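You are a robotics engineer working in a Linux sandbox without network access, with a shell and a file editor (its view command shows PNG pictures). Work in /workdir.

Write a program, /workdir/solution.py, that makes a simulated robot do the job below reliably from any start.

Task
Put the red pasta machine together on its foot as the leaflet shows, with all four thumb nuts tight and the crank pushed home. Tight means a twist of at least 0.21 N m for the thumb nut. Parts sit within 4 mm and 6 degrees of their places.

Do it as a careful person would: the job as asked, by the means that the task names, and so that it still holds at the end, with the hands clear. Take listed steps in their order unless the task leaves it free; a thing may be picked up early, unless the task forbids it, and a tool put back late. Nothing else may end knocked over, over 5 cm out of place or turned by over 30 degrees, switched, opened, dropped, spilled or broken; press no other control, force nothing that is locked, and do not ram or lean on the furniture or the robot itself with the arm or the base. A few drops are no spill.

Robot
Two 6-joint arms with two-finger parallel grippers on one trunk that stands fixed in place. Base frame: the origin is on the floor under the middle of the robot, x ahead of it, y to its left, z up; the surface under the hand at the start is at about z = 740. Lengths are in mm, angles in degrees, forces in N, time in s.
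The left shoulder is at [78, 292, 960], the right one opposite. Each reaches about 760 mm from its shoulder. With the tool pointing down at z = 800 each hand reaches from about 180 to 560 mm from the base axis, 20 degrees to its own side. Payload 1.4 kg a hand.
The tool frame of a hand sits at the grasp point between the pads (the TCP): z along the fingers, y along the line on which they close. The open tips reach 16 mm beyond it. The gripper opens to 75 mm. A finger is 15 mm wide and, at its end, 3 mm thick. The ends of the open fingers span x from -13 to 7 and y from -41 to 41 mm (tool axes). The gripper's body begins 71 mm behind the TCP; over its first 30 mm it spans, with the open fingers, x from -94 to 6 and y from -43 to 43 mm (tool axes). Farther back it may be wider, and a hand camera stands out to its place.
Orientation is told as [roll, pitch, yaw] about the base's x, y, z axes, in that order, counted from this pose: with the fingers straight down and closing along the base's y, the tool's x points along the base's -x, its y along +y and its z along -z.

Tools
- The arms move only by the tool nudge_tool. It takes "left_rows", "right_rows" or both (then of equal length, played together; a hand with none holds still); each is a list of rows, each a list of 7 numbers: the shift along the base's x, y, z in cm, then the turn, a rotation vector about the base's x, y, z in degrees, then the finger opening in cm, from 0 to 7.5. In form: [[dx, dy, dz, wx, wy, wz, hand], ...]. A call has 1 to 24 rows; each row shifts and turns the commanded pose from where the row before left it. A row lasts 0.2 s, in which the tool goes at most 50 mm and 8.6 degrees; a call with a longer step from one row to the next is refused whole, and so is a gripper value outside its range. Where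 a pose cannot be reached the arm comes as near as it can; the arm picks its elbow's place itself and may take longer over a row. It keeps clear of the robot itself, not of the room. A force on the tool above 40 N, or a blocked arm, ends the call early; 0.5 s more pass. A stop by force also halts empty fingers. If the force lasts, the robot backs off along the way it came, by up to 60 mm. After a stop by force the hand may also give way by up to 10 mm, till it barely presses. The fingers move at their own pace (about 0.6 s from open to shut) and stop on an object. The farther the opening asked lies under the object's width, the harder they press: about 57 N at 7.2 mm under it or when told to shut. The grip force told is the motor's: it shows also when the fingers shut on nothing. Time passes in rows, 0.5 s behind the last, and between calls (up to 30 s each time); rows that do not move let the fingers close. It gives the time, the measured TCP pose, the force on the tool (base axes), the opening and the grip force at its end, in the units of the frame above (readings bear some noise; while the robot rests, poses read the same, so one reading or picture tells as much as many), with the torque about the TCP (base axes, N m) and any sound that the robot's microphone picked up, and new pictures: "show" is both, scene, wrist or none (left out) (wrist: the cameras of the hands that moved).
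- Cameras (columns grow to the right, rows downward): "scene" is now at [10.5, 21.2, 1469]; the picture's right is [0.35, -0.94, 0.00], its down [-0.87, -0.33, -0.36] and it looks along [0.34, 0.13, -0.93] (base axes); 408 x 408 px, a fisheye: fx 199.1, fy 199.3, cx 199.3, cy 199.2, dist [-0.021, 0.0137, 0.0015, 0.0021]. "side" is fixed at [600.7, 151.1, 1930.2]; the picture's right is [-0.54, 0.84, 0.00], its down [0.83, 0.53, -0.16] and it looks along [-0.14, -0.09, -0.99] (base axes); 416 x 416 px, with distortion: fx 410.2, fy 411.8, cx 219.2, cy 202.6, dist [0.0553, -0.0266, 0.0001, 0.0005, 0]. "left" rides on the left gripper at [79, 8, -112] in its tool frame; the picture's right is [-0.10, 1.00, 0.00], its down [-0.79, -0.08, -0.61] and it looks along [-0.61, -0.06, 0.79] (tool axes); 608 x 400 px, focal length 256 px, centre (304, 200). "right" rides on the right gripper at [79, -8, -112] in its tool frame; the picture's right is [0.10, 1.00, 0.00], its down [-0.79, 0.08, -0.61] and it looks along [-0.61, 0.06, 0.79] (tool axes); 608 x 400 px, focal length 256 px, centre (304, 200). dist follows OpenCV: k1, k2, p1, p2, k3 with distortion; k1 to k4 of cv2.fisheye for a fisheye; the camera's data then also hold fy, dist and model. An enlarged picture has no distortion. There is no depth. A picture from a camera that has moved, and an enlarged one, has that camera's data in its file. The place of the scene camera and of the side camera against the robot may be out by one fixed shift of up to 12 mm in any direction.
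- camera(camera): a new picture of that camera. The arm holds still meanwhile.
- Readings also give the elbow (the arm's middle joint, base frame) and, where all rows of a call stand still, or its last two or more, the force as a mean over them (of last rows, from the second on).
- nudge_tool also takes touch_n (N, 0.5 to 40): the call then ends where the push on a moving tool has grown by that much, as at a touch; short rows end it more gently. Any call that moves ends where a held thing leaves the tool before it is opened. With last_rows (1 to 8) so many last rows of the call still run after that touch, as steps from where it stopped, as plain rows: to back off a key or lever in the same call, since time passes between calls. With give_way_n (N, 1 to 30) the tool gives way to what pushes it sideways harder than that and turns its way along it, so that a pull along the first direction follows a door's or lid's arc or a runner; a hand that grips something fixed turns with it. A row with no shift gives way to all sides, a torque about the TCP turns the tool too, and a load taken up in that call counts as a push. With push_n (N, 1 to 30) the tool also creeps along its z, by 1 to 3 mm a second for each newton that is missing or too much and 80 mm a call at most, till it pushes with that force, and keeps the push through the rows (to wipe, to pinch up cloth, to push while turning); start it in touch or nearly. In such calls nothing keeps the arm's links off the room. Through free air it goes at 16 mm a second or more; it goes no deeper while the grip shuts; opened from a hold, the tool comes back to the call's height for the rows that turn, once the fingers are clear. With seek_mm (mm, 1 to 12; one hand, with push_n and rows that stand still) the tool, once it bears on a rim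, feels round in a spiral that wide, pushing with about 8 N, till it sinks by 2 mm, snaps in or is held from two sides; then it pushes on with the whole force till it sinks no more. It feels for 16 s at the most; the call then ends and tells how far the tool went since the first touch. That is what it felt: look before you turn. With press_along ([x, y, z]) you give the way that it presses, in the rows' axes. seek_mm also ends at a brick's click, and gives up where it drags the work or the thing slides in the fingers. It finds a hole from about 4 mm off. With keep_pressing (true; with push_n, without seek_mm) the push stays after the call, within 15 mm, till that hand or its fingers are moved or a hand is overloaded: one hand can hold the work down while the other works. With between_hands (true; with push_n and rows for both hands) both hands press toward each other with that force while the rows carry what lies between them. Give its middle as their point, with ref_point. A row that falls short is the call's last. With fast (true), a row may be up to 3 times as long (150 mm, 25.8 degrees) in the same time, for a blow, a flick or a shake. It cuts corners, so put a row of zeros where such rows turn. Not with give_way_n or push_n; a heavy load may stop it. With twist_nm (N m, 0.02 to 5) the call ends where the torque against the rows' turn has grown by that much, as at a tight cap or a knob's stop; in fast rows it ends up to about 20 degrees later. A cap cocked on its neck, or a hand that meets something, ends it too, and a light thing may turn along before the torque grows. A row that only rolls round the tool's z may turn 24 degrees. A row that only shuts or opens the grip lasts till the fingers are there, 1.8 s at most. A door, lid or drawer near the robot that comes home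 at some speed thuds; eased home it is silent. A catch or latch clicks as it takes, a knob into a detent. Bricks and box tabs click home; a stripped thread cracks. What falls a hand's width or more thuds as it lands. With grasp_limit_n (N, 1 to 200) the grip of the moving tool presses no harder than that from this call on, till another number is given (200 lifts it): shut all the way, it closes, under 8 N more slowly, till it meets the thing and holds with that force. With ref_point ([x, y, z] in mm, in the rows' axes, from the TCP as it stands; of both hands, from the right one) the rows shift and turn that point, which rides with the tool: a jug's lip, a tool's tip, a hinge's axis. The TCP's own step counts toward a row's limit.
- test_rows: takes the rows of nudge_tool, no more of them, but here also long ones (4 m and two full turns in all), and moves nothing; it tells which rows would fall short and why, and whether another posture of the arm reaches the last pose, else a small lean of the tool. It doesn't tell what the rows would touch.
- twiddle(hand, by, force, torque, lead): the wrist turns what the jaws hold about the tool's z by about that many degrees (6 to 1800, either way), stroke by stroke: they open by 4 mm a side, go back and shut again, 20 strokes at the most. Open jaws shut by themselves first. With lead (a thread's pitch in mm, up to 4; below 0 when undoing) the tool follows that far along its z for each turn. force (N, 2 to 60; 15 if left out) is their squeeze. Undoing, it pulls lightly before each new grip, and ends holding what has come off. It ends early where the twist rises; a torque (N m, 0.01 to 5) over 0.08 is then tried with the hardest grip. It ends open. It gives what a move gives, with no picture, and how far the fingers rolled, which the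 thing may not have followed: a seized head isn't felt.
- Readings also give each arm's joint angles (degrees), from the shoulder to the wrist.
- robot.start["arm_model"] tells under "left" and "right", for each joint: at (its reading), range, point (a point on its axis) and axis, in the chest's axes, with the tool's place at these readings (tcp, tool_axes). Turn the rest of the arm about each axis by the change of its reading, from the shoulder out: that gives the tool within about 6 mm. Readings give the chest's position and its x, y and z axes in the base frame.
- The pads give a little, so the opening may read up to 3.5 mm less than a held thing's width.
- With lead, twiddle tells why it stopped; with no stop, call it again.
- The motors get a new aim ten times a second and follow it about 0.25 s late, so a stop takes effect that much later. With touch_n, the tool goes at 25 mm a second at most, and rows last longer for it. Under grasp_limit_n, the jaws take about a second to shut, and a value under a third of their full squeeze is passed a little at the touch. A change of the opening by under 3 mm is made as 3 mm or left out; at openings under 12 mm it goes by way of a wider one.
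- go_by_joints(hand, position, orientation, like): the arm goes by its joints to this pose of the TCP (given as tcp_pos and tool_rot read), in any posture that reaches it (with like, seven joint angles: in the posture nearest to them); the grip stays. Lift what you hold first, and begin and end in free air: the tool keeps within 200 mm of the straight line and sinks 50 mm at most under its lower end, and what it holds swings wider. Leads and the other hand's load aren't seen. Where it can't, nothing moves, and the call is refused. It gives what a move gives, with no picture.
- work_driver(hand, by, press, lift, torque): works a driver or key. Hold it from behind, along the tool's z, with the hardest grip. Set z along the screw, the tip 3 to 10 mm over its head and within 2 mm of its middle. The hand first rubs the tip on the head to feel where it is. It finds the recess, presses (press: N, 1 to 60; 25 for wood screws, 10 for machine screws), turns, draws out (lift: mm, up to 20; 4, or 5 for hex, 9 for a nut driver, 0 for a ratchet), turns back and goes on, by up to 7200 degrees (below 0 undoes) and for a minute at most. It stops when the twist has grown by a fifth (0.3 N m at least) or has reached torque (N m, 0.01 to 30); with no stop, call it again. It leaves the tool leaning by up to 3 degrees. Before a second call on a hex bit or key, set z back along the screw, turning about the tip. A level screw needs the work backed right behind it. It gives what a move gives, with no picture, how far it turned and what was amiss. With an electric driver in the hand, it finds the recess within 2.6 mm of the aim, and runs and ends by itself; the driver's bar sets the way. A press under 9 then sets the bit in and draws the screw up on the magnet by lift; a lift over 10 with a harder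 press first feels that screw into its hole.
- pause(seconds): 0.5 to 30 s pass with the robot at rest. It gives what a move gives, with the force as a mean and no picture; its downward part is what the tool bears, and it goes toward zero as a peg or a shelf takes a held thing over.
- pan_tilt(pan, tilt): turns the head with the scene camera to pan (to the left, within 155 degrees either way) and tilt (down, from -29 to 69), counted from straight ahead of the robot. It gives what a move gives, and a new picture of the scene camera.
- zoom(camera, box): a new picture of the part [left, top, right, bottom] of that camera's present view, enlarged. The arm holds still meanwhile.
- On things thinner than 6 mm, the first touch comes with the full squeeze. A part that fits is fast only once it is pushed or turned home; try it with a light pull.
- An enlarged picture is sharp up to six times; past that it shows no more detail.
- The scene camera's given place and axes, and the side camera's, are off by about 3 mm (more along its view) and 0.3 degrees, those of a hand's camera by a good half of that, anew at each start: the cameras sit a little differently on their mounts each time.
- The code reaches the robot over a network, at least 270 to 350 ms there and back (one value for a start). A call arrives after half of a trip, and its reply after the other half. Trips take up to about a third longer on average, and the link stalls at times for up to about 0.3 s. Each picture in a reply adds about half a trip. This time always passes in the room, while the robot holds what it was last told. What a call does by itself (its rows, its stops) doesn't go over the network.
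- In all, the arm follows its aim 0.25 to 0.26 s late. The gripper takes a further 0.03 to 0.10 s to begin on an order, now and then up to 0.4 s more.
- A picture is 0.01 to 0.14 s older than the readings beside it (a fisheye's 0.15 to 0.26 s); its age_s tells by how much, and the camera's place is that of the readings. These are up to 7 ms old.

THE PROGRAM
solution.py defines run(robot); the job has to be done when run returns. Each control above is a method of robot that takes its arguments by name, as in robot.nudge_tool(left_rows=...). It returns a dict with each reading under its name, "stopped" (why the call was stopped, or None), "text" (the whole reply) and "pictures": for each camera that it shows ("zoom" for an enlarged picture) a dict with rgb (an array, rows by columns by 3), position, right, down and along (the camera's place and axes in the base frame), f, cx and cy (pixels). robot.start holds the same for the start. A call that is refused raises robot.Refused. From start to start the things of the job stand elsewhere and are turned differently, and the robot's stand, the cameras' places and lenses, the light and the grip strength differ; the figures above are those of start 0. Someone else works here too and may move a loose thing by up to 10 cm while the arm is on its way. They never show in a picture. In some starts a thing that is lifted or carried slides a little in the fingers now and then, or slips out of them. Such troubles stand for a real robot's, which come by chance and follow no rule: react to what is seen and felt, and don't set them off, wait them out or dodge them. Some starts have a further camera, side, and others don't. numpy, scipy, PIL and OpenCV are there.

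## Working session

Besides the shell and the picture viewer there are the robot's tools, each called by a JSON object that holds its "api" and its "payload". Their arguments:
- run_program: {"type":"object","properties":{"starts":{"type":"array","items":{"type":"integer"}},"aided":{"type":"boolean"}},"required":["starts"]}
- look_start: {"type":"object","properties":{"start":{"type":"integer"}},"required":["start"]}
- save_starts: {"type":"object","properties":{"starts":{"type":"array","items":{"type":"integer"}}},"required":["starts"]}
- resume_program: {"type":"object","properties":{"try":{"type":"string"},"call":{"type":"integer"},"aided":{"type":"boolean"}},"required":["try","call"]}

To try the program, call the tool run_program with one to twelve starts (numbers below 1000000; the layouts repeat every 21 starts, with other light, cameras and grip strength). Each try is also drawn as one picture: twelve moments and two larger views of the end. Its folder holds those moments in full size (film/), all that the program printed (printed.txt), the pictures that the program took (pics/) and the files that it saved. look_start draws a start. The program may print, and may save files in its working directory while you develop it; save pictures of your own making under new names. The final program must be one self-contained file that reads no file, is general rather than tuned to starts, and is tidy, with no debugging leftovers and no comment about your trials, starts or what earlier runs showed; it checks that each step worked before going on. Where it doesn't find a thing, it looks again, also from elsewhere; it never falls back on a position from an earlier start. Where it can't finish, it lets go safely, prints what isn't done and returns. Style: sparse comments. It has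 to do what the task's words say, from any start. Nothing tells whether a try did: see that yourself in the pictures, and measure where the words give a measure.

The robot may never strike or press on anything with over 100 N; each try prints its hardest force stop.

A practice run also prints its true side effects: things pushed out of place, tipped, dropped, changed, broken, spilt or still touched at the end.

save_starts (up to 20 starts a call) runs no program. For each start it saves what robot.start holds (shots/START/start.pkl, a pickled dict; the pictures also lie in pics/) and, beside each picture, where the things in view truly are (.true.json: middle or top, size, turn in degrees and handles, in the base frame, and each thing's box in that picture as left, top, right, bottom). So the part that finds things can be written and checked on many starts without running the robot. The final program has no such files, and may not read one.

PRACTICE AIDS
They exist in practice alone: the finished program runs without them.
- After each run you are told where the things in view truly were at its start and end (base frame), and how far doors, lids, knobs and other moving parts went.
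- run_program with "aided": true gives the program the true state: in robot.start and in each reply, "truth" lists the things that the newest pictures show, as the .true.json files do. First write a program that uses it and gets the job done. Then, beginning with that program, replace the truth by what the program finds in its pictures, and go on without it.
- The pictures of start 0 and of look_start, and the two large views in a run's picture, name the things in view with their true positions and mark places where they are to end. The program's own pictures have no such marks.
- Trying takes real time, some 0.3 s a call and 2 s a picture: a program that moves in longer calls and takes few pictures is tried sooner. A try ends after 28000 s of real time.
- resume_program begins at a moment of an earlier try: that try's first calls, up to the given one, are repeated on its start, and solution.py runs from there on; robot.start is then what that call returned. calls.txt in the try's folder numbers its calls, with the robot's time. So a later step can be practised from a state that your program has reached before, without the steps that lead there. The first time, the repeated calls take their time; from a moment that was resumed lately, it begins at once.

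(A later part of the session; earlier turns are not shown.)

View /workdir/v/a.png

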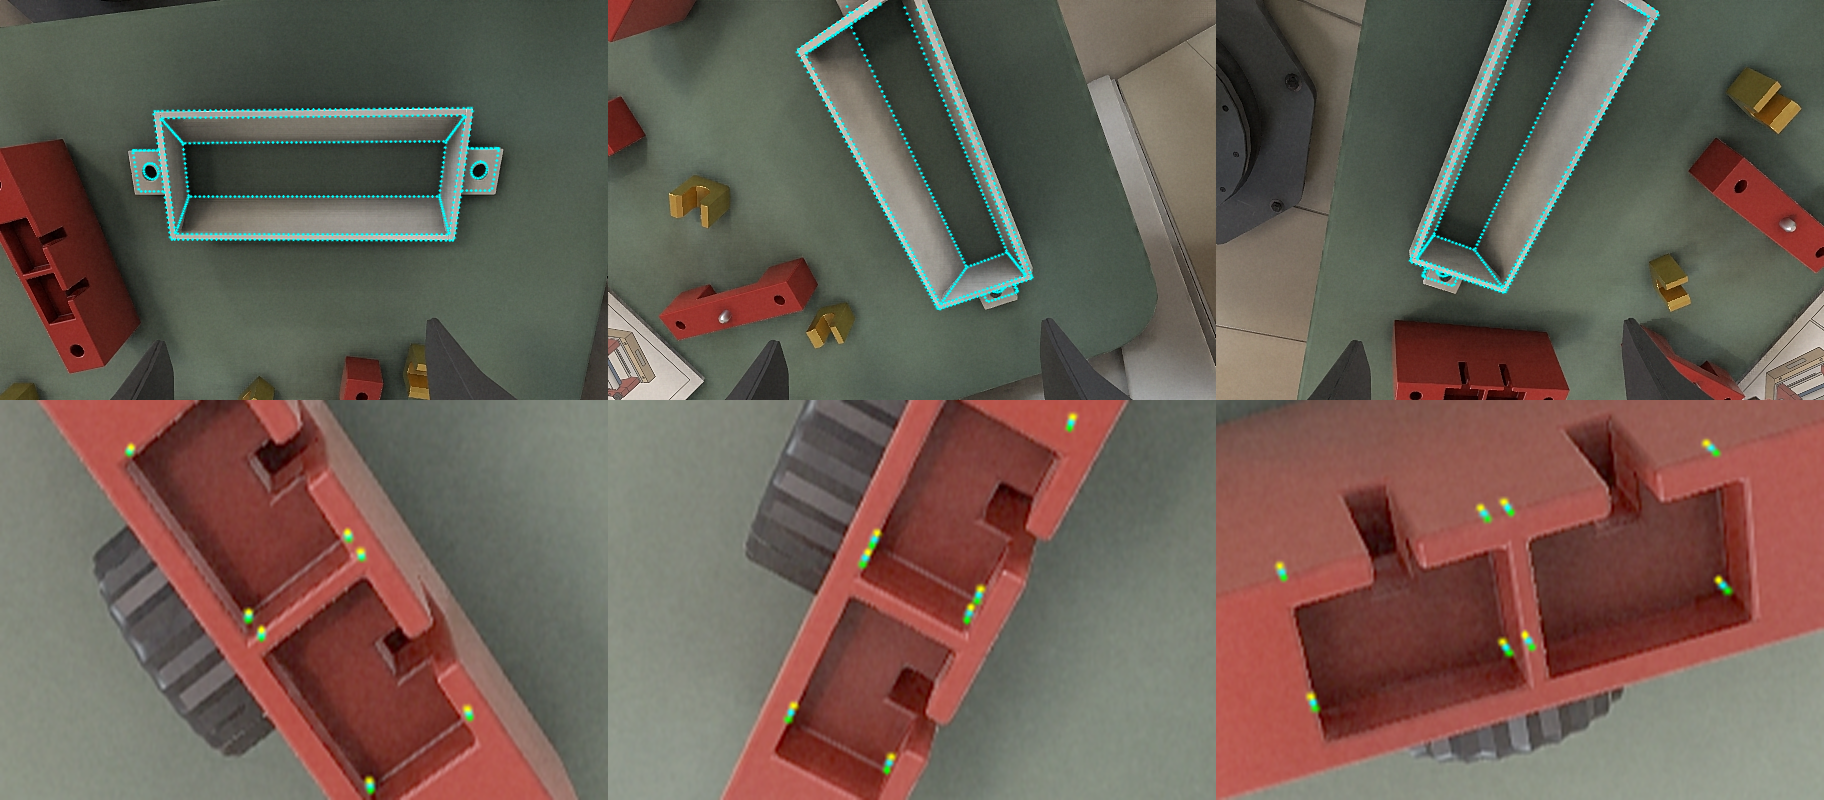

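```bash
cd /workdir; ls; wc -l *.py src/*.py
```

```text
base0.py
base1.py
fit0.py
fit1.py
fit2.py
fit3.py
footfit.pkl
footfit2.pkl
kin.py
kin0.py
models0.py
mont.py
pics
runs
shots
solution.py
src
start0
truth.py
v
   25 base0.py
   45 base1.py
   71 fit0.py
   22 fit1.py
   15 fit2.py
   28 fit3.py
   45 kin.py
   18 kin0.py
   61 models0.py
   16 mont.py
  106 solution.py
   18 truth.py
   95 src/a_math.py
   91 src/b_shapes.py
  656 total
```

```bash
cd /workdir; cat kin.py base0.py base1.py src/a_math.py src/b_shapes.py
```

```text
import numpy as np
from scipy.spatial.transform import Rotation as Ro
SIDE={'left':1,'right':-1}
DOWN=np.diag([-1.,1,-1])
LO=np.array([-148,-88,2,-88,2,-118.]);HI=np.array([173,118,175,88,178,118.])
def rx(a): c,s=np.cos(np.radians(a)),np.sin(np.radians(a));return np.array([[1,0,0],[0,c,-s],[0,s,c]])
def ry(a): c,s=np.cos(np.radians(a)),np.sin(np.radians(a));return np.array([[c,0,s],[0,1,0],[-s,0,c]])
def rz(a): c,s=np.cos(np.radians(a)),np.sin(np.radians(a));return np.array([[c,-s,0],[s,c,0],[0,0,1]])
def T(R=np.eye(3),p=(0,0,0)):
    M=np.eye(4);M[:3,:3]=R;M[:3,3]=p;return M
def fk(h,q,frames=False):
    s=SIDE[h]
    A=T(rz(-s*q[0]),(60,300*s,960));B=A@T(ry(q[1]),(20,0,0));C=B@T(ry(q[2]-90),(0,0,264))
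    D=C@T(ry(q[3]-90),(245,0,60));E=D@T(rx(s*(q[4]-90)),(0,0,-74));F=E@T(rz(s*q[5]));G=F@T(DOWN,(-44,0,-166.3))
    return (A,B,C,D,E,F,G) if frames else G
def ik(h,M):
    s=SIDE[h];R=M[:3,:3]@DOWN
    W=M[:3,3]-R@[-44,0,-166.3]-[60,300*s,960]
    a=np.degrees(np.arctan2(W[1],W[0]));Q=rz(-a)@R
    roll=np.degrees(np.arcsin(-Q[1,2]));pitch=np.degrees(np.arctan2(Q[0,2],Q[2,2]));yaw=np.degrees(np.arctan2(Q[1,0],Q[1,1]))
    r=np.hypot(W[0],W[1])-20+74*np.sin(np.radians(pitch));z=W[2]+74*np.cos(np.radians(pitch))
    L=np.hypot(245,60);d=np.hypot(r,z);c=(d*d-264**2-L*L)/(2*264*L)
    if abs(c)>1: return None
    e=np.arccos(c);q2=np.degrees(np.arctan2(r,z)-np.arctan2(L*np.sin(e),264+L*np.cos(e)));q3=np.degrees(e+np.arctan2(60,245))
    return np.array([-s*a,q2,q3,pitch+180-q2-q3,90+s*roll,s*yaw])
if __name__=='__main__':
    import pickle
    for st in range(3):
        d=pickle.load(open(f'shots/{st}/start.pkl','rb'))
        for h in SIDE:
            q=np.delete(d[h+'_joint angles'],2);M=fk(h,q)
            R=Ro.from_euler('xyz',d[h+'_tool_rot'],degrees=True).as_matrix()@DOWN
            print(M[:3,3].round(1),d[h+'_tcp_pos'],np.degrees(Ro.from_matrix(R.T@M[:3,:3]).as_rotvec()).round(2),(ik(h,M)-q).round(3))
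    for z in (750,780,820,860,880,900,930,960):
        row=[]
        for tilt in (0,5,10,15,20,30,40,50,60):
          o=[]
          for yaw in (0,90):
            best=0
            for r in range(200,800,2):
                q=ik('right',T(ry(-tilt)@rz(yaw)@DOWN,(60+r,-300,z)))
                if q is not None and (q>LO+2).all() and (q<HI-2).all() and q[2]>30: best=r
            o.append(best)
          row.append((tilt,*o))
        print(z,row)
import numpy as np
from scipy.spatial.transform import Rotation as Ro
SIDE={'left':1,'right':-1}
DOWN=np.diag([-1.,1,-1])
LO=np.array([-148,-88,2,-88,2,-118.]);HI=np.array([173,118,175,88,178,118.])
def rx(a): c,s=np.cos(np.radians(a)),np.sin(np.radians(a));return np.array([[1,0,0],[0,c,-s],[0,s,c]])
def ry(a): c,s=np.cos(np.radians(a)),np.sin(np.radians(a));return np.array([[c,0,s],[0,1,0],[-s,0,c]])
def rz(a): c,s=np.cos(np.radians(a)),np.sin(np.radians(a));return np.array([[c,-s,0],[s,c,0],[0,0,1]])
def T(R=np.eye(3),p=(0,0,0)):
    M=np.eye(4);M[:3,:3]=R;M[:3,3]=p;return M
def fk(h,q,frames=False):
    s=SIDE[h]
    A=T(rz(-s*q[0]),(60,300*s,960));B=A@T(ry(q[1]),(20,0,0));C=B@T(ry(q[2]-90),(0,0,264))
    D=C@T(ry(q[3]-90),(245,0,60));E=D@T(rx(s*(q[4]-90)),(0,0,-74));F=E@T(rz(s*q[5]));G=F@T(DOWN,(-44,0,-166.3))
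    return (A,B,C,D,E,F,G) if frames else G
def ik(h,M):
    s=SIDE[h];R=M[:3,:3]@DOWN
    W=M[:3,3]-R@[-44,0,-166.3]-[60,300*s,960]
    a=np.degrees(np.arctan2(W[1],W[0]));Q=rz(-a)@R
    roll=np.degrees(np.arcsin(-Q[1,2]));pitch=np.degrees(np.arctan2(Q[0,2],Q[2,2]));yaw=np.degrees(np.arctan2(Q[1,0],Q[1,1]))
    r=np.hypot(W[0],W[1])-20+74*np.sin(np.radians(pitch));z=W[2]+74*np.cos(np.radians(pitch))
    L=np.hypot(245,60);d=np.hypot(r,z);c=(d*d-264**2-L*L)/(2*264*L)
    if abs(c)>1: return None
    e=np.arccos(c);q2=np.degrees(np.arctan2(r,z)-np.arctan2(L*np.sin(e),264+L*np.cos(e)));q3=np.degrees(e+np.arctan2(60,245))
    return np.array([-s*a,q2,q3,pitch+180-q2-q3,90+s*roll,s*yaw])
import time,pickle,cv2,os
np.set_printoptions(precision=1,suppress=True,linewidth=160)
LOG=open('log.txt','w')
def log(*a): print(*a,file=LOG,flush=True)
def pose(r,h): return T(Ro.from_euler('xyz',r[h+'_tool_rot'],degrees=True).as_matrix()@DOWN,r[h+'_tcp_pos'])
def rv(R): return np.degrees(Ro.from_matrix(R).as_rotvec())
def ok(q,m=2): return q is not None and (q>LO+m).all() and (q<HI-m).all() and q[2]>28
class Arm:
    def __init__(s,robot,h):
        s.robot=robot;s.h=h;s.cmd=pose(robot.start,h);s.now=s.cmd.copy();s.w=robot.start[h+'_gripper_width']/10;s.r=robot.start
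    def q(s): return ik(s.h,s.now)
    def play(s,poses,extra=0,**k):
        s.w=min(s.w,7.5);rows=[];c=s.cmd
        for M in poses:
            rows.append([*((M[:3,3]-c[:3,3])/10),*rv(M[:3,:3]@c[:3,:3].T),s.w]);c=M
        rows+=[[0,0,0,0,0,0,s.w]]*extra
        for i in range(0,len(rows),24):
            s.r=s.robot.nudge_tool(**{s.h+'_rows':[list(map(float,x)) for x in rows[i:i+24]]},**k)
            if s.r['stopped']: break
        s.cmd=c.copy();s.now=pose(s.r,s.h)
        log(s.h,'t',s.r['time_s'],'cmd',c[:3,3],'err',s.now[:3,3]-c[:3,3],'dq',(s.q()-ik(s.h,c)).round(2).tolist(),'F',s.r[s.h+'_contact_force'],'stopped',s.r['stopped'])
        if s.r['stopped']: s.cmd=s.now.copy()
        return s.r
    def go(s,M,w=None,step=35,ang=7,**k):
        if w is not None: s.w=w
        d=M[:3,3]-s.cmd[:3,3];a=rv(M[:3,:3]@s.cmd[:3,:3].T)
        n=int(max(1,np.ceil(np.linalg.norm(d)/step),np.ceil(np.linalg.norm(a)/ang)))
        return s.play([T(Ro.from_rotvec(np.radians(a)*i/n).as_matrix()@s.cmd[:3,:3],s.cmd[:3,3]+d*i/n) for i in range(1,n+1)],**k)
    def goj(s,q1,step=40,ang=7.5,**k):
        q0=ik(s.h,s.cmd);n=1
        while True:
            P=[fk(s.h,q0+(q1-q0)*i/n) for i in range(n+1)]
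            if all(np.linalg.norm(a[:3,3]-b[:3,3])<step and np.linalg.norm(rv(a[:3,:3]@b[:3,:3].T))<ang for a,b in zip(P,P[1:])): break
            n+=1
        return s.play(P[1:],**k)
def fish(c,P):
    v=np.array([c['right'],c['down'],c['along']])@(np.array(P)-c['position'])
    r=np.hypot(v[0],v[1])+1e-9
    if c.get('model')=='fisheye':
        t=np.arctan2(r,v[2]);k=c['dist'];t=t*(1+k[0]*t**2+k[1]*t**4+k[2]*t**6+k[3]*t**8)
        return np.array([c['cx']+c['f']*t*v[0]/r,c['cy']+c['fy']*t*v[1]/r])
    return np.array([c['cx']+c['f']*v[0]/v[2],c['cy']+c['f']*v[1]/v[2]])
PARK={'left':np.array([-10,-25,112,84,90,0.]),'right':np.array([-10,-25,112,84,90,0.])}
def savepic(name,p,**k):
    cv2.imwrite(name+'.png',p['rgb'][:,:,::-1]);pickle.dump({**{a:b for a,b in p.items() if a!='rgb'},**k},open(name+'.pkl','wb'))
"""Puts the red pasta machine together as the leaflet shows (mm, degrees, N)."""
import itertools

import cv2
import numpy as np
from scipy.spatial import ConvexHull
from scipy.spatial.transform import Rotation

cv2.setNumThreads(1)
norm = np.linalg.norm
EYE = np.eye(3)
UP = np.array([0.0, 0.0, 1.0])
TABLE_Z = 740.0


# ---------------------------------------------------------------- poses

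def rot(vector):
    return cv2.Rodrigues(np.radians(np.asarray(vector, float)))[0]


def rotvec(matrix):
    return np.degrees(Rotation.from_matrix(matrix[:3, :3]).as_rotvec())


def rx(a):
    return rot((a, 0, 0))


def ry(a):
    return rot((0, a, 0))


def rz(a):
    return rot((0, 0, a))


def pose(turn=EYE, place=(0, 0, 0)):
    m = np.eye(4)
    m[:3, :3], m[:3, 3] = turn, place
    return m


def inv(m):
    return pose(m[:3, :3].T, -m[:3, :3].T @ m[:3, 3])


def apply(m, points):
    return np.asarray(points, float) @ m[:3, :3].T + m[:3, 3]


def shifted(m, by):
    return pose(m[:3, :3], m[:3, 3] + by)


def nudged(m, twist, about=None):
    """m shifted by twist[:3] and turned by twist[3:] about a point (its own origin if none is given)."""
    about = m[:3, 3] if about is None else about
    turn = rot(twist[3:])
    return pose(turn @ m[:3, :3], about + turn @ (m[:3, 3] - about) + twist[:3])


def offset(a, b):
    """The twist that takes pose b to pose a."""
    return np.r_[a[:3, 3] - b[:3, 3], rotvec(a[:3, :3] @ b[:3, :3].T)]


def skew(v):
    return np.array([[0, -v[2], v[1]], [v[2], 0, -v[0]], [-v[1], v[0], 0]])


def lever(arm):
    """Maps a twist about a point to the same motion told at the end of arm."""
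    m = np.eye(6)
    m[:3, 3:] = -np.radians(skew(arm))
    return m


def spread(turn, *sigmas):
    """Covariance of a twist from sigmas along the columns of turn."""
    m = np.kron(np.eye(2), turn[:3, :3])
    return m @ np.diag(np.square(sigmas)) @ m.T


def unit(v):
    return v / (norm(v, axis=-1, keepdims=True) + 1e-12)


def yaw_of(m):
    return np.degrees(np.arctan2(m[1, 0] - m[0, 1], m[0, 0] + m[1, 1]))


def angle(a, b):
    return np.degrees(np.arccos(np.clip(np.dot(unit(a), unit(b)), -1, 1)))


# ---------------------------------------------------------------- shapes

GREEN, RED, BRASS, BLUE, BLACK, WOOD, BROWN, PALE, STEEL, ANY = range(10)


class Piece:
    """A convex solid of one material."""

    def __init__(self, points, material):
        hull = ConvexHull(np.asarray(points, float))
        _, first, face = np.unique(hull.equations.round(4) + 0.0, axis=0, return_index=True, return_inverse=True)
        self.normals, self.levels = hull.equations[first, :3], -hull.equations[first, 3]
        self.corners, self.material = hull.points[hull.vertices], material
        self.low, self.high = self.corners.min(0), self.corners.max(0)
        self.edges = [(*hull.points[np.delete(hull.simplices[i], k)], self.normals[face[i]], self.normals[face[j]])
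                      for i, near in enumerate(hull.neighbors) for k, j in enumerate(near)
                      if i < j and face[i] != face[j]]

    def distance(self, points):
        return (points @ self.normals.T - self.levels).max(-1)


def box(x, y, z, material):
    return Piece(list(itertools.product(x, y, z)), material)


def prism(outline, span, axis, material):
    return Piece([np.insert(np.array(p, float), axis, s) for p in outline for s in span], material)


def ring(centre, radius, axis, sides=20):
    a = (np.arange(sides) + 0.5) * 2 * np.pi / sides
    return np.insert(radius * np.c_[np.cos(a), np.sin(a)], axis, 0, 1) + centre


def lathe(centre, profile, axis, material, sides=20):
    return Piece(np.vstack([ring(centre + EYE[axis] * at, r, axis, sides) for at, r in profile]), material)


def loop(points, normal, closed=True):
    """A line drawn on a face: the rim of a hole, a pocket or a slot."""
    points = np.asarray(points, float)
    ends = zip(points, np.roll(points, -1, 0)) if closed else zip(points, points[1:])
    return [(a, b, np.array(normal, float), np.array(normal, float)) for a, b in ends]


class Shape:
    """Convex pieces with points sampled along their outer edges."""

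    def __init__(self, pieces, lines=(), step=2.5):
        self.pieces = pieces
        corners = np.vstack([p.corners for p in pieces])
        self.low, self.high = corners.min(0), corners.max(0)
        self.middle, self.radius = (self.low + self.high) / 2, norm(self.high - self.low) / 2
        self.corners = corners
        rows = []
        for drawn, edges in [(0, p.edges) for p in pieces] + [(1, lines)]:
            for a, b, n1, n2 in edges:
                n = int(np.ceil(norm(b - a) / step))
                rows += [np.r_[a + (b - a) * (i + 0.5) / n, unit(b - a), n1, n2, drawn, norm(b - a) / n]
                         for i in range(n)]
        rows = np.array(rows)
        at, tangent, n1, drawn = rows[:, :3], rows[:, 3:6], rows[:, 6:9], rows[:, 12] > 0
        around = np.radians(np.arange(16) * 22.5 + 11.25)[:, None, None]
        probes = at + 0.15 * (n1 * np.cos(around) + np.cross(tangent, n1) * np.sin(around))
        filled = (self.distance(probes) < 0).sum(0)
        self.crease = drawn | (filled > 8) | (np.sum(n1 * rows[:, 9:12], 1) < 0.85)
        keep = drawn | (filled < 15) & ((filled != 8) | ~self.crease)
        rows, self.crease = rows[keep], self.crease[keep]
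        self.at, self.tangent, self.n1, self.n2 = (rows[:, i:i + 3] for i in (0, 3, 6, 9))
        self.length = rows[:, 13]

    def distance(self, points):
        return np.min([p.distance(points) for p in self.pieces], 0)

    def cast(self, origin, rays):
        """How far each ray runs till it meets the shape, and the material there."""
        depth, material = np.full(len(rays), np.inf), np.full(len(rays), ANY)
        rays = np.where(np.abs(rays) < 1e-9, 1e-9, rays)
        for p in self.pieces:
            a, b = (p.low - origin) / rays, (p.high - origin) / rays
            near = np.flatnonzero(np.minimum(a, b).max(1).clip(0) <= np.maximum(a, b).min(1))
            if len(near):
                slope = rays[near] @ p.normals.T
                t = (p.levels - p.normals @ origin) / np.where(np.abs(slope) < 1e-12, 1e-12, slope)
                enter, leave = np.where(slope < 0, t, 0).max(1), np.where(slope >= 0, t, np.inf).min(1)
                hit = (enter < leave) & (enter < depth[near])
                depth[near[hit]], material[near[hit]] = enter[hit], p.material
        return depth, material
```

```bash
cd /workdir; cat models0.py fit0.py truth.py; cat fit3.py
```

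```text
# parametric models for measuring
exec(open('/workdir/src/a_math.py').read());exec(open('/workdir/src/b_shapes.py').read())
A=np.array
def frame(p,hub):
    H=62;L=55;W=11
    pcs=[box((-L,L),(-W,W),(0,H),RED)]
    if hub: pcs.append(lathe(A([0,0,p['hz']]),[(W,p['hr']),(23,p['hr'])],1,STEEL))
    else: pcs.append(lathe(A([0,0,p['hz']]),[(W,p['hr']),(23,p['hr'])],1,BLACK))
    lines=[]
    for s in(-1,1):
        lines+=loop(ring((s*p['hx'],0,H),p['r'],2),UP)
        a,b,w=s*(p['px']-p['pw']),s*(p['px']+p['pw']),p['pd'];c,d=s*(p['sx']-p['sw']),s*(p['sx']+p['sw'])
        lines+=loop([(c,-W,H),(c,-w,H),(a,-w,H),(a,w,H),(b,w,H),(b,-w,H),(d,-w,H),(d,-W,H)],UP,False)
        lines+=loop([(c,-W,H),(c,-W,p['sz']),(d,-W,p['sz']),(d,-W,H)],(0,-1,0),False)
    if hub: lines+=loop(ring((0,23,p['hz']),p['br'],1),(0,1,0))
    return Shape(pcs,lines)
def yoke(p):
    H=p['H'];c=p['c'];z=p['z']
    pcs=[box((-55,55),(-11,11),(z,H),RED),box((-55,-c),(-11,11),(0,z),RED),box((c,55),(-11,11),(0,z),RED),lathe(A([0,0,0]),[(H,p['pr']),(p['pz'],p['pr']),(41,p['pt'])],2,STEEL)]
    return Shape(pcs,sum([loop(ring((s*p['hx'],0,H),p['r'],2),UP) for s in(-1,1)],[]))
def bearing(p):
    w,t,H,g,z,c,ch=p['w'],p['t'],30,p['g'],p['z'],p['c'],p['ch']
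    pcs=[box((-w,w),(-t,t),(0,z),BRASS)]
    for s in(-1,1):
        pcs.append(prism([(s*g,z),(s*w,z),(s*w,H),(s*(g+c),H),(s*g,H-ch)],(-t,t),1,BRASS))
        pcs.append(prism([(s*g,z),(s*g,z+g*.6),(s*g*.4,z)],(-t,t),1,BRASS))
    return Shape(pcs,step=1.5)
def chute(p):
    return Shape([prism([(-26,0),(26,0),(26,p['H']),(26-p['f'],p['H']),(-26,p['h'])],(-p['L'],p['L']),1,PALE)])
def scraper(p):
    return Shape([box((-2,2),(-83,83),(0,p['h']),BLUE),box((-2,2),(-p['L'],p['L']),(p['h'],15),BLUE)])
def roller(p):
    return Shape([lathe(A([0,0,12.5]),[(-p['L'],12.5),(p['L'],12.5)],1,STEEL),lathe(A([0,0,12.5]),[(-93,p['r']),(93,p['r'])],1,STEEL)])
def nut(p):
    return Shape([lathe(A([0,0,0]),[(p['z'],p['R']),(17,p['R'])],2,BLACK,12),lathe(A([0,0,0]),[(0,p['c']),(p['z'],p['c'])],2,BLACK)],loop(ring((0,0,17),p['r'],2),UP),step=1.5)
def hopper(p):
    L,t,b,B,H=p['L'],p['t'],p['b'],p['B'],p['H'];pcs=[];lines=[]
    for s in(-1,1):
        pcs.append(prism([(s*b,0),(s*(b-t),0),(s*(B-t),H),(s*B,H)],(-L+t,L-t),1,PALE))
        pcs.append(prism([(b,0),(-b,0),(-B,H),(B,H)],(s*L,s*(L-t)),1,PALE))
        pcs.append(box((-p['e'],p['e']),(s*L,s*97),(0,p['et']),PALE))
        lines+=loop(ring((0,s*p['hy'],p['et']),p['r'],2),UP)
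    return Shape(pcs,lines)
def crank(p):
    return Shape([lathe(A([0,0,0]),[(0,p['r']),(p['S']-1,p['r']),(p['S'],p['r']-1)],1,STEEL),lathe(A([0,0,0]),[(-p['hw'],9),(-p['hw']+1,10),(-1,10),(0,9)],1,STEEL),
      box((-p['aw'],p['aw']),(p['a0'],p['a1']),(-p['al'],-8),STEEL),lathe(A([0,0,-p['R']]),[(p['a0'],p['g']-3),(p['a0']-3,p['g']),(p['e']+5,p['g']),(p['e'],p['g']-4)],1,BROWN)],step=2)
def foot(p):
    t=p['t'];pcs=[box((-p['px'],p['px']),(-p['py'],p['py']),(-t,0),STEEL),box((-p['wx'],p['wx']),(-p['wy'],p['wy']),(-p['wz'],-t),WOOD)]
    for a in(-1,1):
        pcs.append(box((a*p['rx'],a*(p['rx']+p['rw'])),(-p['ry'],p['ry']),(0,p['rz']),STEEL))
        for b in(-1,1):
            pcs.append(lathe(A([a*p['sx'],b*p['sy'],0]),[(0,p['sr']),(p['sh']-p['sc'],p['sr']),(p['sh'],p['st'])],2,STEEL))
            pcs.append(lathe(A([a*p['bx'],b*p['by'],0]),[(-t,p['br']),(-t+p['bh'],p['br'])],2,STEEL))
    return Shape(pcs)
FR=dict(hx=43,r=3.75,px=13.2,pw=12.2,pd=7.7,sx=13.2,sw=2.6,sz=34,hz=30)
M={'dial side frame':(lambda p:frame(p,0),dict(FR,hr=17)),'crank side frame':(lambda p:frame(p,1),dict(FR,hr=11,br=5)),
 'yoke':(yoke,dict(H=30,c=27,z=18,pr=2.8,pz=38,pt=1.5,hx=43,r=3.75)),'brass bearing':(bearing,dict(w=11.5,t=7,g=5.6,z=13,c=2.5,ch=4)),
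 'dough chute':(chute,dict(H=36,h=8,f=.5,L=74.5)),'scraper':(scraper,dict(h=10,L=74)),'steel roller':(roller,dict(L=74,r=5)),
 'thumb nut':(nut,dict(z=5,R=14,c=8,r=3.2)),'hopper':(hopper,dict(L=75,t=3,b=17,B=29,H=36,e=11,et=3,hy=86,r=3.8)),
 'crank':(crank,dict(r=4,S=20,hw=13,aw=5,a0=-9,a1=-5,al=63,R=58,g=10,e=-64)),
 'foot':(foot,dict(t=4,px=60,py=100,wx=82,wy=102,wz=44,rx=27,rw=4,ry=50,rz=4,sx=43,sy=86,sr=3,sh=108,sc=3,st=1.2,bx=70,by=80,br=4.5,bh=1.5))}
from models0 import *
import pickle,glob
np.set_printoptions(precision=2,suppress=True,linewidth=160)
class View:
        s.d=d=pickle.load(open(path+'.pkl','rb'));s.bgr=cv2.imread(path+'.png');s.path=path
        R=np.array([d['right'],d['down'],d['along']]).T;u,_,v=np.linalg.svd(R);s.pose=pose(u@v,d['position']);s.f=d['f'];s.c=np.array([d['cx'],d['cy']])-.5
        s.im=cv2.GaussianBlur(np.sqrt(s.bgr.astype(np.float32)/255),(0,0),.7)
    def proj(s,P): return s.f*P[...,:2]/P[...,2:]+s.c
    def back(s,uv,z):
        r=s.pose[:3,:3]@np.r_[(np.array(uv)-s.c)/s.f,1];return s.pose[:3,3]+r*(z-s.pose[2,3])/r[2]
def edges(sh,M,v):
    o=inv(M)[:3,3];to=o-sh.at;a,b=(to*sh.n1).sum(1)>0,(to*sh.n2).sum(1)>0
    i=np.flatnonzero(np.where(sh.crease,a|b,a!=b));d=norm(to[i],axis=1)
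    dep,_=sh.cast(o,-to[i]/d[:,None]);i=i[dep>d-.6]
    P=apply(M,sh.at[i]);u=v.proj(P);t=v.proj(P+sh.tangent[i]@M[:3,:3].T*.1)-u
    ok=(u>3).all(1)&(u<np.array(v.bgr.shape[1::-1])-4).all(1)&(norm(t,axis=1)>.02*v.f/P[:,2]);t=unit(t)
    return i[ok],P[ok],u[ok],np.c_[t[:,1],-t[:,0]][ok]
def profile(v,u,n,R):
    s=np.arange(-R-1,R+2);t=np.c_[-n[:,1],n[:,0]];c=0
    for k in(-1.5,0,1.5):
        g=(u[:,None]+n[:,None]*s[:,None]+k*t[:,None]).astype(np.float32);c=c+cv2.remap(v.im,g[...,0],g[...,1],cv2.INTER_LINEAR,borderMode=cv2.BORDER_REPLICATE)/3
    return norm(c[:,2:]-c[:,:-2],axis=2)
def peaks(g,K=3):
    R=g.shape[1]//2;m=np.where((g[:,1:-1]>g[:,2:])&(g[:,1:-1]>=g[:,:-2]),g[:,1:-1],0);j=np.argsort(-m,1)[:,:K];r=np.arange(len(g))[:,None]
    a,b,c=g[r,j],g[r,j+1],g[r,j+2];s=m[r,j]
    return j+1-R+np.clip(.5*(a-c)/(a-2*b+c-1e-9),-.5,.5),s**2/(s**2+.03**2)
def jac(v,P,n,c):
    g=np.c_[n*v.f/P[:,2:],-(n*P[:,:2]).sum(1)*v.f/P[:,2]**2];return np.c_[g,np.radians(np.cross(P-c,g))]
def coarse(sh,M,v,rad,turns=(-4,-2,0,2,4),scales=(1,)):
    k=3;im=cv2.resize(v.im,None,fx=1/k,fy=1/k,interpolation=cv2.INTER_AREA);gx=cv2.Sobel(im,-1,1,0);gy=cv2.Sobel(im,-1,0,1)
    a=(gx*gx-gy*gy).sum(2);b=(2*gx*gy).sum(2);m=np.hypot(a,b)+.15**2;F=cv2.GaussianBlur(np.dstack([a/m,b/m]),(0,0),.8);r=rad//k
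    F=cv2.copyMakeBorder(F,r,r,r,r,cv2.BORDER_CONSTANT);best=(-1e9,)
    c=apply(M,sh.middle)
    for t in turns:
      for sc in scales:
        N=nudged(M,np.r_[c*(sc-1),M[:3,2]*t if sh.radius<150 else unit(c)*t],c);i,P,u,n=edges(sh,N,v);K=np.zeros((*im.shape[:2],2),np.float32);w=((u+.5)/k-.5).round().astype(int).clip(0,np.array(im.shape[1::-1])-1)
        np.add.at(K,(w[:,1],w[:,0]),np.c_[n[:,0]**2-n[:,1]**2,2*n[:,0]*n[:,1]]*sh.length[i,None]);S=cv2.matchTemplate(F,K,cv2.TM_CCORR)/sh.length[i].sum();_,s,_,l=cv2.minMaxLoc(S)
        if s>best[0]: best=(s,N,(np.array(l)-r)*k)
    s,N,d=best;c=apply(N,sh.middle);c2=np.r_[(v.proj(c)+d-v.c)/v.f,1];ax=np.cross(unit(c),unit(c2))
    return nudged(N,np.r_[0,0,0,np.degrees(ax)],np.zeros(3)),s
def refine(sh,M,v,Rs=(14,8,5,4)):
    for R in Rs:
        i,P,u,n=edges(sh,M,v);t,s=peaks(profile(v,u,n,R));c=apply(M,sh.middle);J=jac(v,P,n,c);x=np.zeros(6)
        for sig in np.geomspace(R/2,max(.8,R/6),6):
            e=t-(J@x)[:,None];w=s*np.exp(-.5*(e/sig)**2);w/=w.sum(1,keepdims=True)+.1;W=w.sum(1)
            x=np.linalg.solve(J.T@(J*W[:,None])+np.diag([.01,.01,.01,.3,.3,.3])*sig**2,J.T@(w*t).sum(1))
        M=nudged(M,x,c)
    return M,W.mean(),(i,P,u,n,J,W,(w*t).sum(1)/(W+1e-9))
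def draw(sh,M,v,k=1):
    im=cv2.resize(v.bgr,None,fx=k,fy=k,interpolation=cv2.INTER_CUBIC)
    for p in edges(sh,M,v)[2]: cv2.circle(im,tuple(((p+.5)*k*8-4).astype(int)),6,(255,255,0),-1,cv2.LINE_AA,3)
    return im
def dims(f,p,items,free,iters=6,Rs=(8,5)):
    p=dict(p)
    for it in range(iters):
        sh=f(p);D=[]
        for k in free:
            s2=f({**p,k:p[k]+1e-3})
            if len(s2.at)==len(sh.at) and abs(s2.at-sh.at).max()<.01: D.append((s2.at-sh.at)/1e-3);continue
            from scipy.spatial import cKDTree
            d,j=cKDTree(np.c_[s2.at,abs(s2.tangent)]).query(np.c_[sh.at,abs(sh.tangent)]);dd=(s2.at[j]-sh.at);dd-=sh.tangent*(dd*sh.tangent).sum(1)[:,None];dd[norm(dd,axis=1)>.01]=0;D.append(dd/1e-3)
        D=np.array(D);H=np.eye(len(free))*2.;b=np.zeros(len(free));qs=[]
        for item in items:
            v,M=item;item[1],q,(i,P,u,n,J,W,t)=refine(sh,M,v,Rs if it<iters-2 else (4,));qs.append(q)
            K=np.einsum('kij,ij->ik',D[:,i]@M[:3,:3].T,J[:,:3]);A_=J.T@(J*W[:,None])+np.eye(6)*.01;K=K-J@np.linalg.solve(A_,J.T@(K*W[:,None]))
            H+=K.T@(K*W[:,None]);b+=K.T@(W*t)
        x=np.linalg.solve(H,b)
        for k,d in zip(free,x): p[k]+=d
    print({k:round(float(p[k]),2) for k in free},'last',abs(x).max().round(2),'q',np.array(qs))
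    return p
import json,glob,pickle,collections,numpy as np
def truth(s):
    out={}
    for f in glob.glob(f'/workdir/shots/{s}/pics/*.true.json'):
        for t in json.load(open(f))['things']:
            out[(t['name'],tuple(t['centre']))]=t
    return list(out.values())
if __name__=='__main__':
    by=collections.defaultdict(list)
    for s in range(40):
        for t in truth(s): by[t['name']].append((s,t))
    for n,l in by.items():
        print(n,len(l),set(tuple(t['size']) for s,t in l),set(t['tilt'] for s,t in l),set(tuple(t['foot_top_z']) for s,t in l), set(k for s,t in l for k in t))
        c=np.array([t['centre'] for s,t in l]); print('   ',c.min(0),c.max(0))
        print('   ',[(s,int(t['centre'][0]),int(t['centre'][1]),int(t['yaw'])) for s,t in l if s<21 and n not in('brass bearing',)])
    for s in range(40):
        d=pickle.load(open(f'shots/{s}/start.pkl','rb'))
        print(s,d['left_tcp_pos'],d['right_tcp_pos'],d['head pan, tilt'],d['chest position'],list(d['pictures']),d['pictures']['left']['f'],d['pictures']['scene']['f'],d['pictures']['scene']['rgb'].shape,d['pictures']['left']['rgb'].shape)
from fit1 import *
f,p=M['hopper'];p.update(L=72.5,t=3,b=16,B=29,H=36,e=10.5,et=4,hy=87)
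items=load('hopper',f(p));p=dims(f,p,items,list(p),iters=8,Rs=(10,5));sh=f(p);ims=[draw(sh,m,v) for v,m in items][:6]
f,p=M['dough chute'];p.update(h=9,f=.2)
items=load('dough chute',f(p));p=dims(f,p,items,['H','h'],iters=6)
f,p=M['crank'];p.update({'r': 4.03, 'S': 21.5, 'hw': 14.02, 'aw': 5.71, 'a0': -9.85, 'a1': -5.18, 'al': 63.04, 'R': 58.37, 'g': 9.56, 'e': -64.5})
items=load('crank',f(p));p=dims(f,p,items,[k for k in p if k!='R'],iters=6)
# pocket floor
def fr(p):
    sh=frame(p,0);lines=[]
    for s in(-1,1):
        a,b,w=s*(p['px']-p['pw']),s*(p['px']+p['pw']),p['pd']
    return sh
f,p=M['dial side frame'];items=load('dial side frame',f(dict(p,hx=43.1,r=3.6,px=13.5,pw=12.1,pd=7.6,sx=13.5,sw=2.75,hr=16)))
for v,m in items[:3]:
    im=v.bgr.copy()
    for z,col in((52,(0,255,0)),(50,(255,255,0)),(48,(0,255,255))):
        for s in(-1,1):
            for a in(1.4,25.6):
                for b in(-7.6,7.6):
                    cv2.circle(im,tuple((v.proj(apply(m,(s*a,b,z)))*8).astype(int)),6,col,-1,cv2.LINE_AA,3)
    c=v.proj(apply(m,(0,0,58))).astype(int);im=cv2.resize(cv2.getRectSubPix((255*(im/255.)**.6).astype(np.uint8),(243,160),tuple(map(float,c))),(608,400),interpolation=cv2.INTER_CUBIC);ims.append(im)
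mont(ims[:3]+ims[6:],'v/a.png',3,1)
p,L=pickle.load(open('footfit.pkl','rb'));f=M['foot'][0];k=43/p['sx'];p={a:b*k for a,b in p.items()};p.update(rz=3,st=1)
items=[[View(a),pose(m[:3,:3],m[:3,3]*k)] for a,m,q in L];p=dims(f,p,items[1::2],[k for k in p if k!='sx'],iters=5,Rs=(4,3));sh=f(p)
for it in items: it[1],q,_=refine(sh,it[1],it[0],(4,3));it.append(q)
pickle.dump((p,[(v.path,m,q) for v,m,q in items]),open('footfit2.pkl','wb'))
print([(v.pose@m)[:3,3] for v,m,q in items if 'head' in v.path])
```

```bash
cd /workdir; ls v pics | head -50; ls runs; cat mont.py; cat solution.py | sed -n 75,110p; python3 mont.py v/a.png 2 1.4 start0/pics/000_scene.png start0/pics/000_side.png start0/pics/000_left.png start0/pics/000_right.png
```

```text
pics:

v:
a.png
b.png
brass_bearing.png
c.png
crank.png
crank_side_frame.png
dial_side_frame.png
dough_chute.png
foot.png
hopper.png
scraper.png
steel_roller.png
thumb_nut.png
yoke.png
003_start20
004_start0
004_start1
004_start2
004_start3
004_start4
004_start5
005_start19
005_start20
006_start12
006_start18
006_start3
006_start6
import sys,cv2,numpy as np
def mont(files,out,cols=3,scale=1.0,label=True):
    ims=[]
    for f in files:
        im=cv2.imread(f) if isinstance(f,str) else f
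        if im is None: continue
        im=cv2.resize(im,None,fx=scale,fy=scale,interpolation=cv2.INTER_CUBIC if scale>1 else cv2.INTER_AREA)
        if label and isinstance(f,str): cv2.putText(im,'/'.join(f.split('/')[-3:]).replace('pics/',''),(3,14),0,0.45,(0,255,255),1)
        ims.append(im)
    h=max(i.shape[0] for i in ims);w=max(i.shape[1] for i in ims)
    rows=(len(ims)+cols-1)//cols
    M=np.zeros((rows*h,cols*w,3),np.uint8)
    for k,i in enumerate(ims): M[k//cols*h:k//cols*h+i.shape[0],k%cols*w:k%cols*w+i.shape[1]]=i
    cv2.imwrite(out,M)
if __name__=='__main__':
    mont(sys.argv[4:],sys.argv[1],int(sys.argv[2]),float(sys.argv[3]))
    savepic(name,r['pictures']['zoom'],**k);return r
def run(robot):
    A={h:Arm(robot,h) for h in SIDE}
    for h in SIDE: A[h].goj(PARK[h])
    c=robot.pan_tilt(pan=0,tilt=55)['pictures']['scene'];savepic('scene',c)
    r=zoomat(robot,'scene',c,(510,0,790),36,'headfoot');log(r['truth'])
    r=zoomat(robot,'scene',c,(550,-350,740),60,'headright');log(r['truth'])
    rng=np.random.default_rng(1)
    rec=[]
    a=A['right'];q0=ik('right',T(rz(10)@ry(-20)@DOWN,(480,-250,900)))
    a.goj(q0)
    seq=[0]*3+[.5]*10+[0]*2+[-.5]*20+[.25]*24+[0,0]+[-3,0,3,0,-6,0,6,0]
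    q=q0.copy()
    for d in seq:
        q=q+d*np.array([.4,1,-.8,1,.7,.7]);r=a.play([fk('right',q)])
        rec.append((r['time_s'],q.copy(),{k:v for k,v in r.items() if k.startswith('right')}))
    r=robot.pause(seconds=10);rec.append((r['time_s'],q.copy(),{k:v for k,v in r.items() if k.startswith('right')}))
    pickle.dump(rec,open('fric.pkl','wb'))
    a.goj(PARK['right'])
    for h in SIDE:
        a=A[h];n=0
        while n<14:
            P=np.array([510,0,790.]);az=np.degrees(np.arctan2(P[1]-300*SIDE[h],P[0]-60))
            R=rz(az+rng.uniform(-40,40))@ry(-rng.uniform(-5,40))@rz(rng.uniform(-90,90))@DOWN
            d=np.array([-np.sin(np.radians(14)),0,np.cos(np.radians(14))])
            p=P-R@d*rng.uniform(300,380)-R@[79,8*SIDE[h],-112]
            q=ik(h,T(R,p))
            if not ok(q) or p[2]<950 or p[0]>520: continue
            r=a.goj(q,extra=1);pic=robot.camera(camera=h)['pictures'][h]
            info={k:v for k,v in r.items() if k.startswith(h)}
            zoomat(robot,h,pic,P,190,f'cal_{h}{n}',info=info,qcmd=q);n+=1
        a.goj(PARK[h])
```

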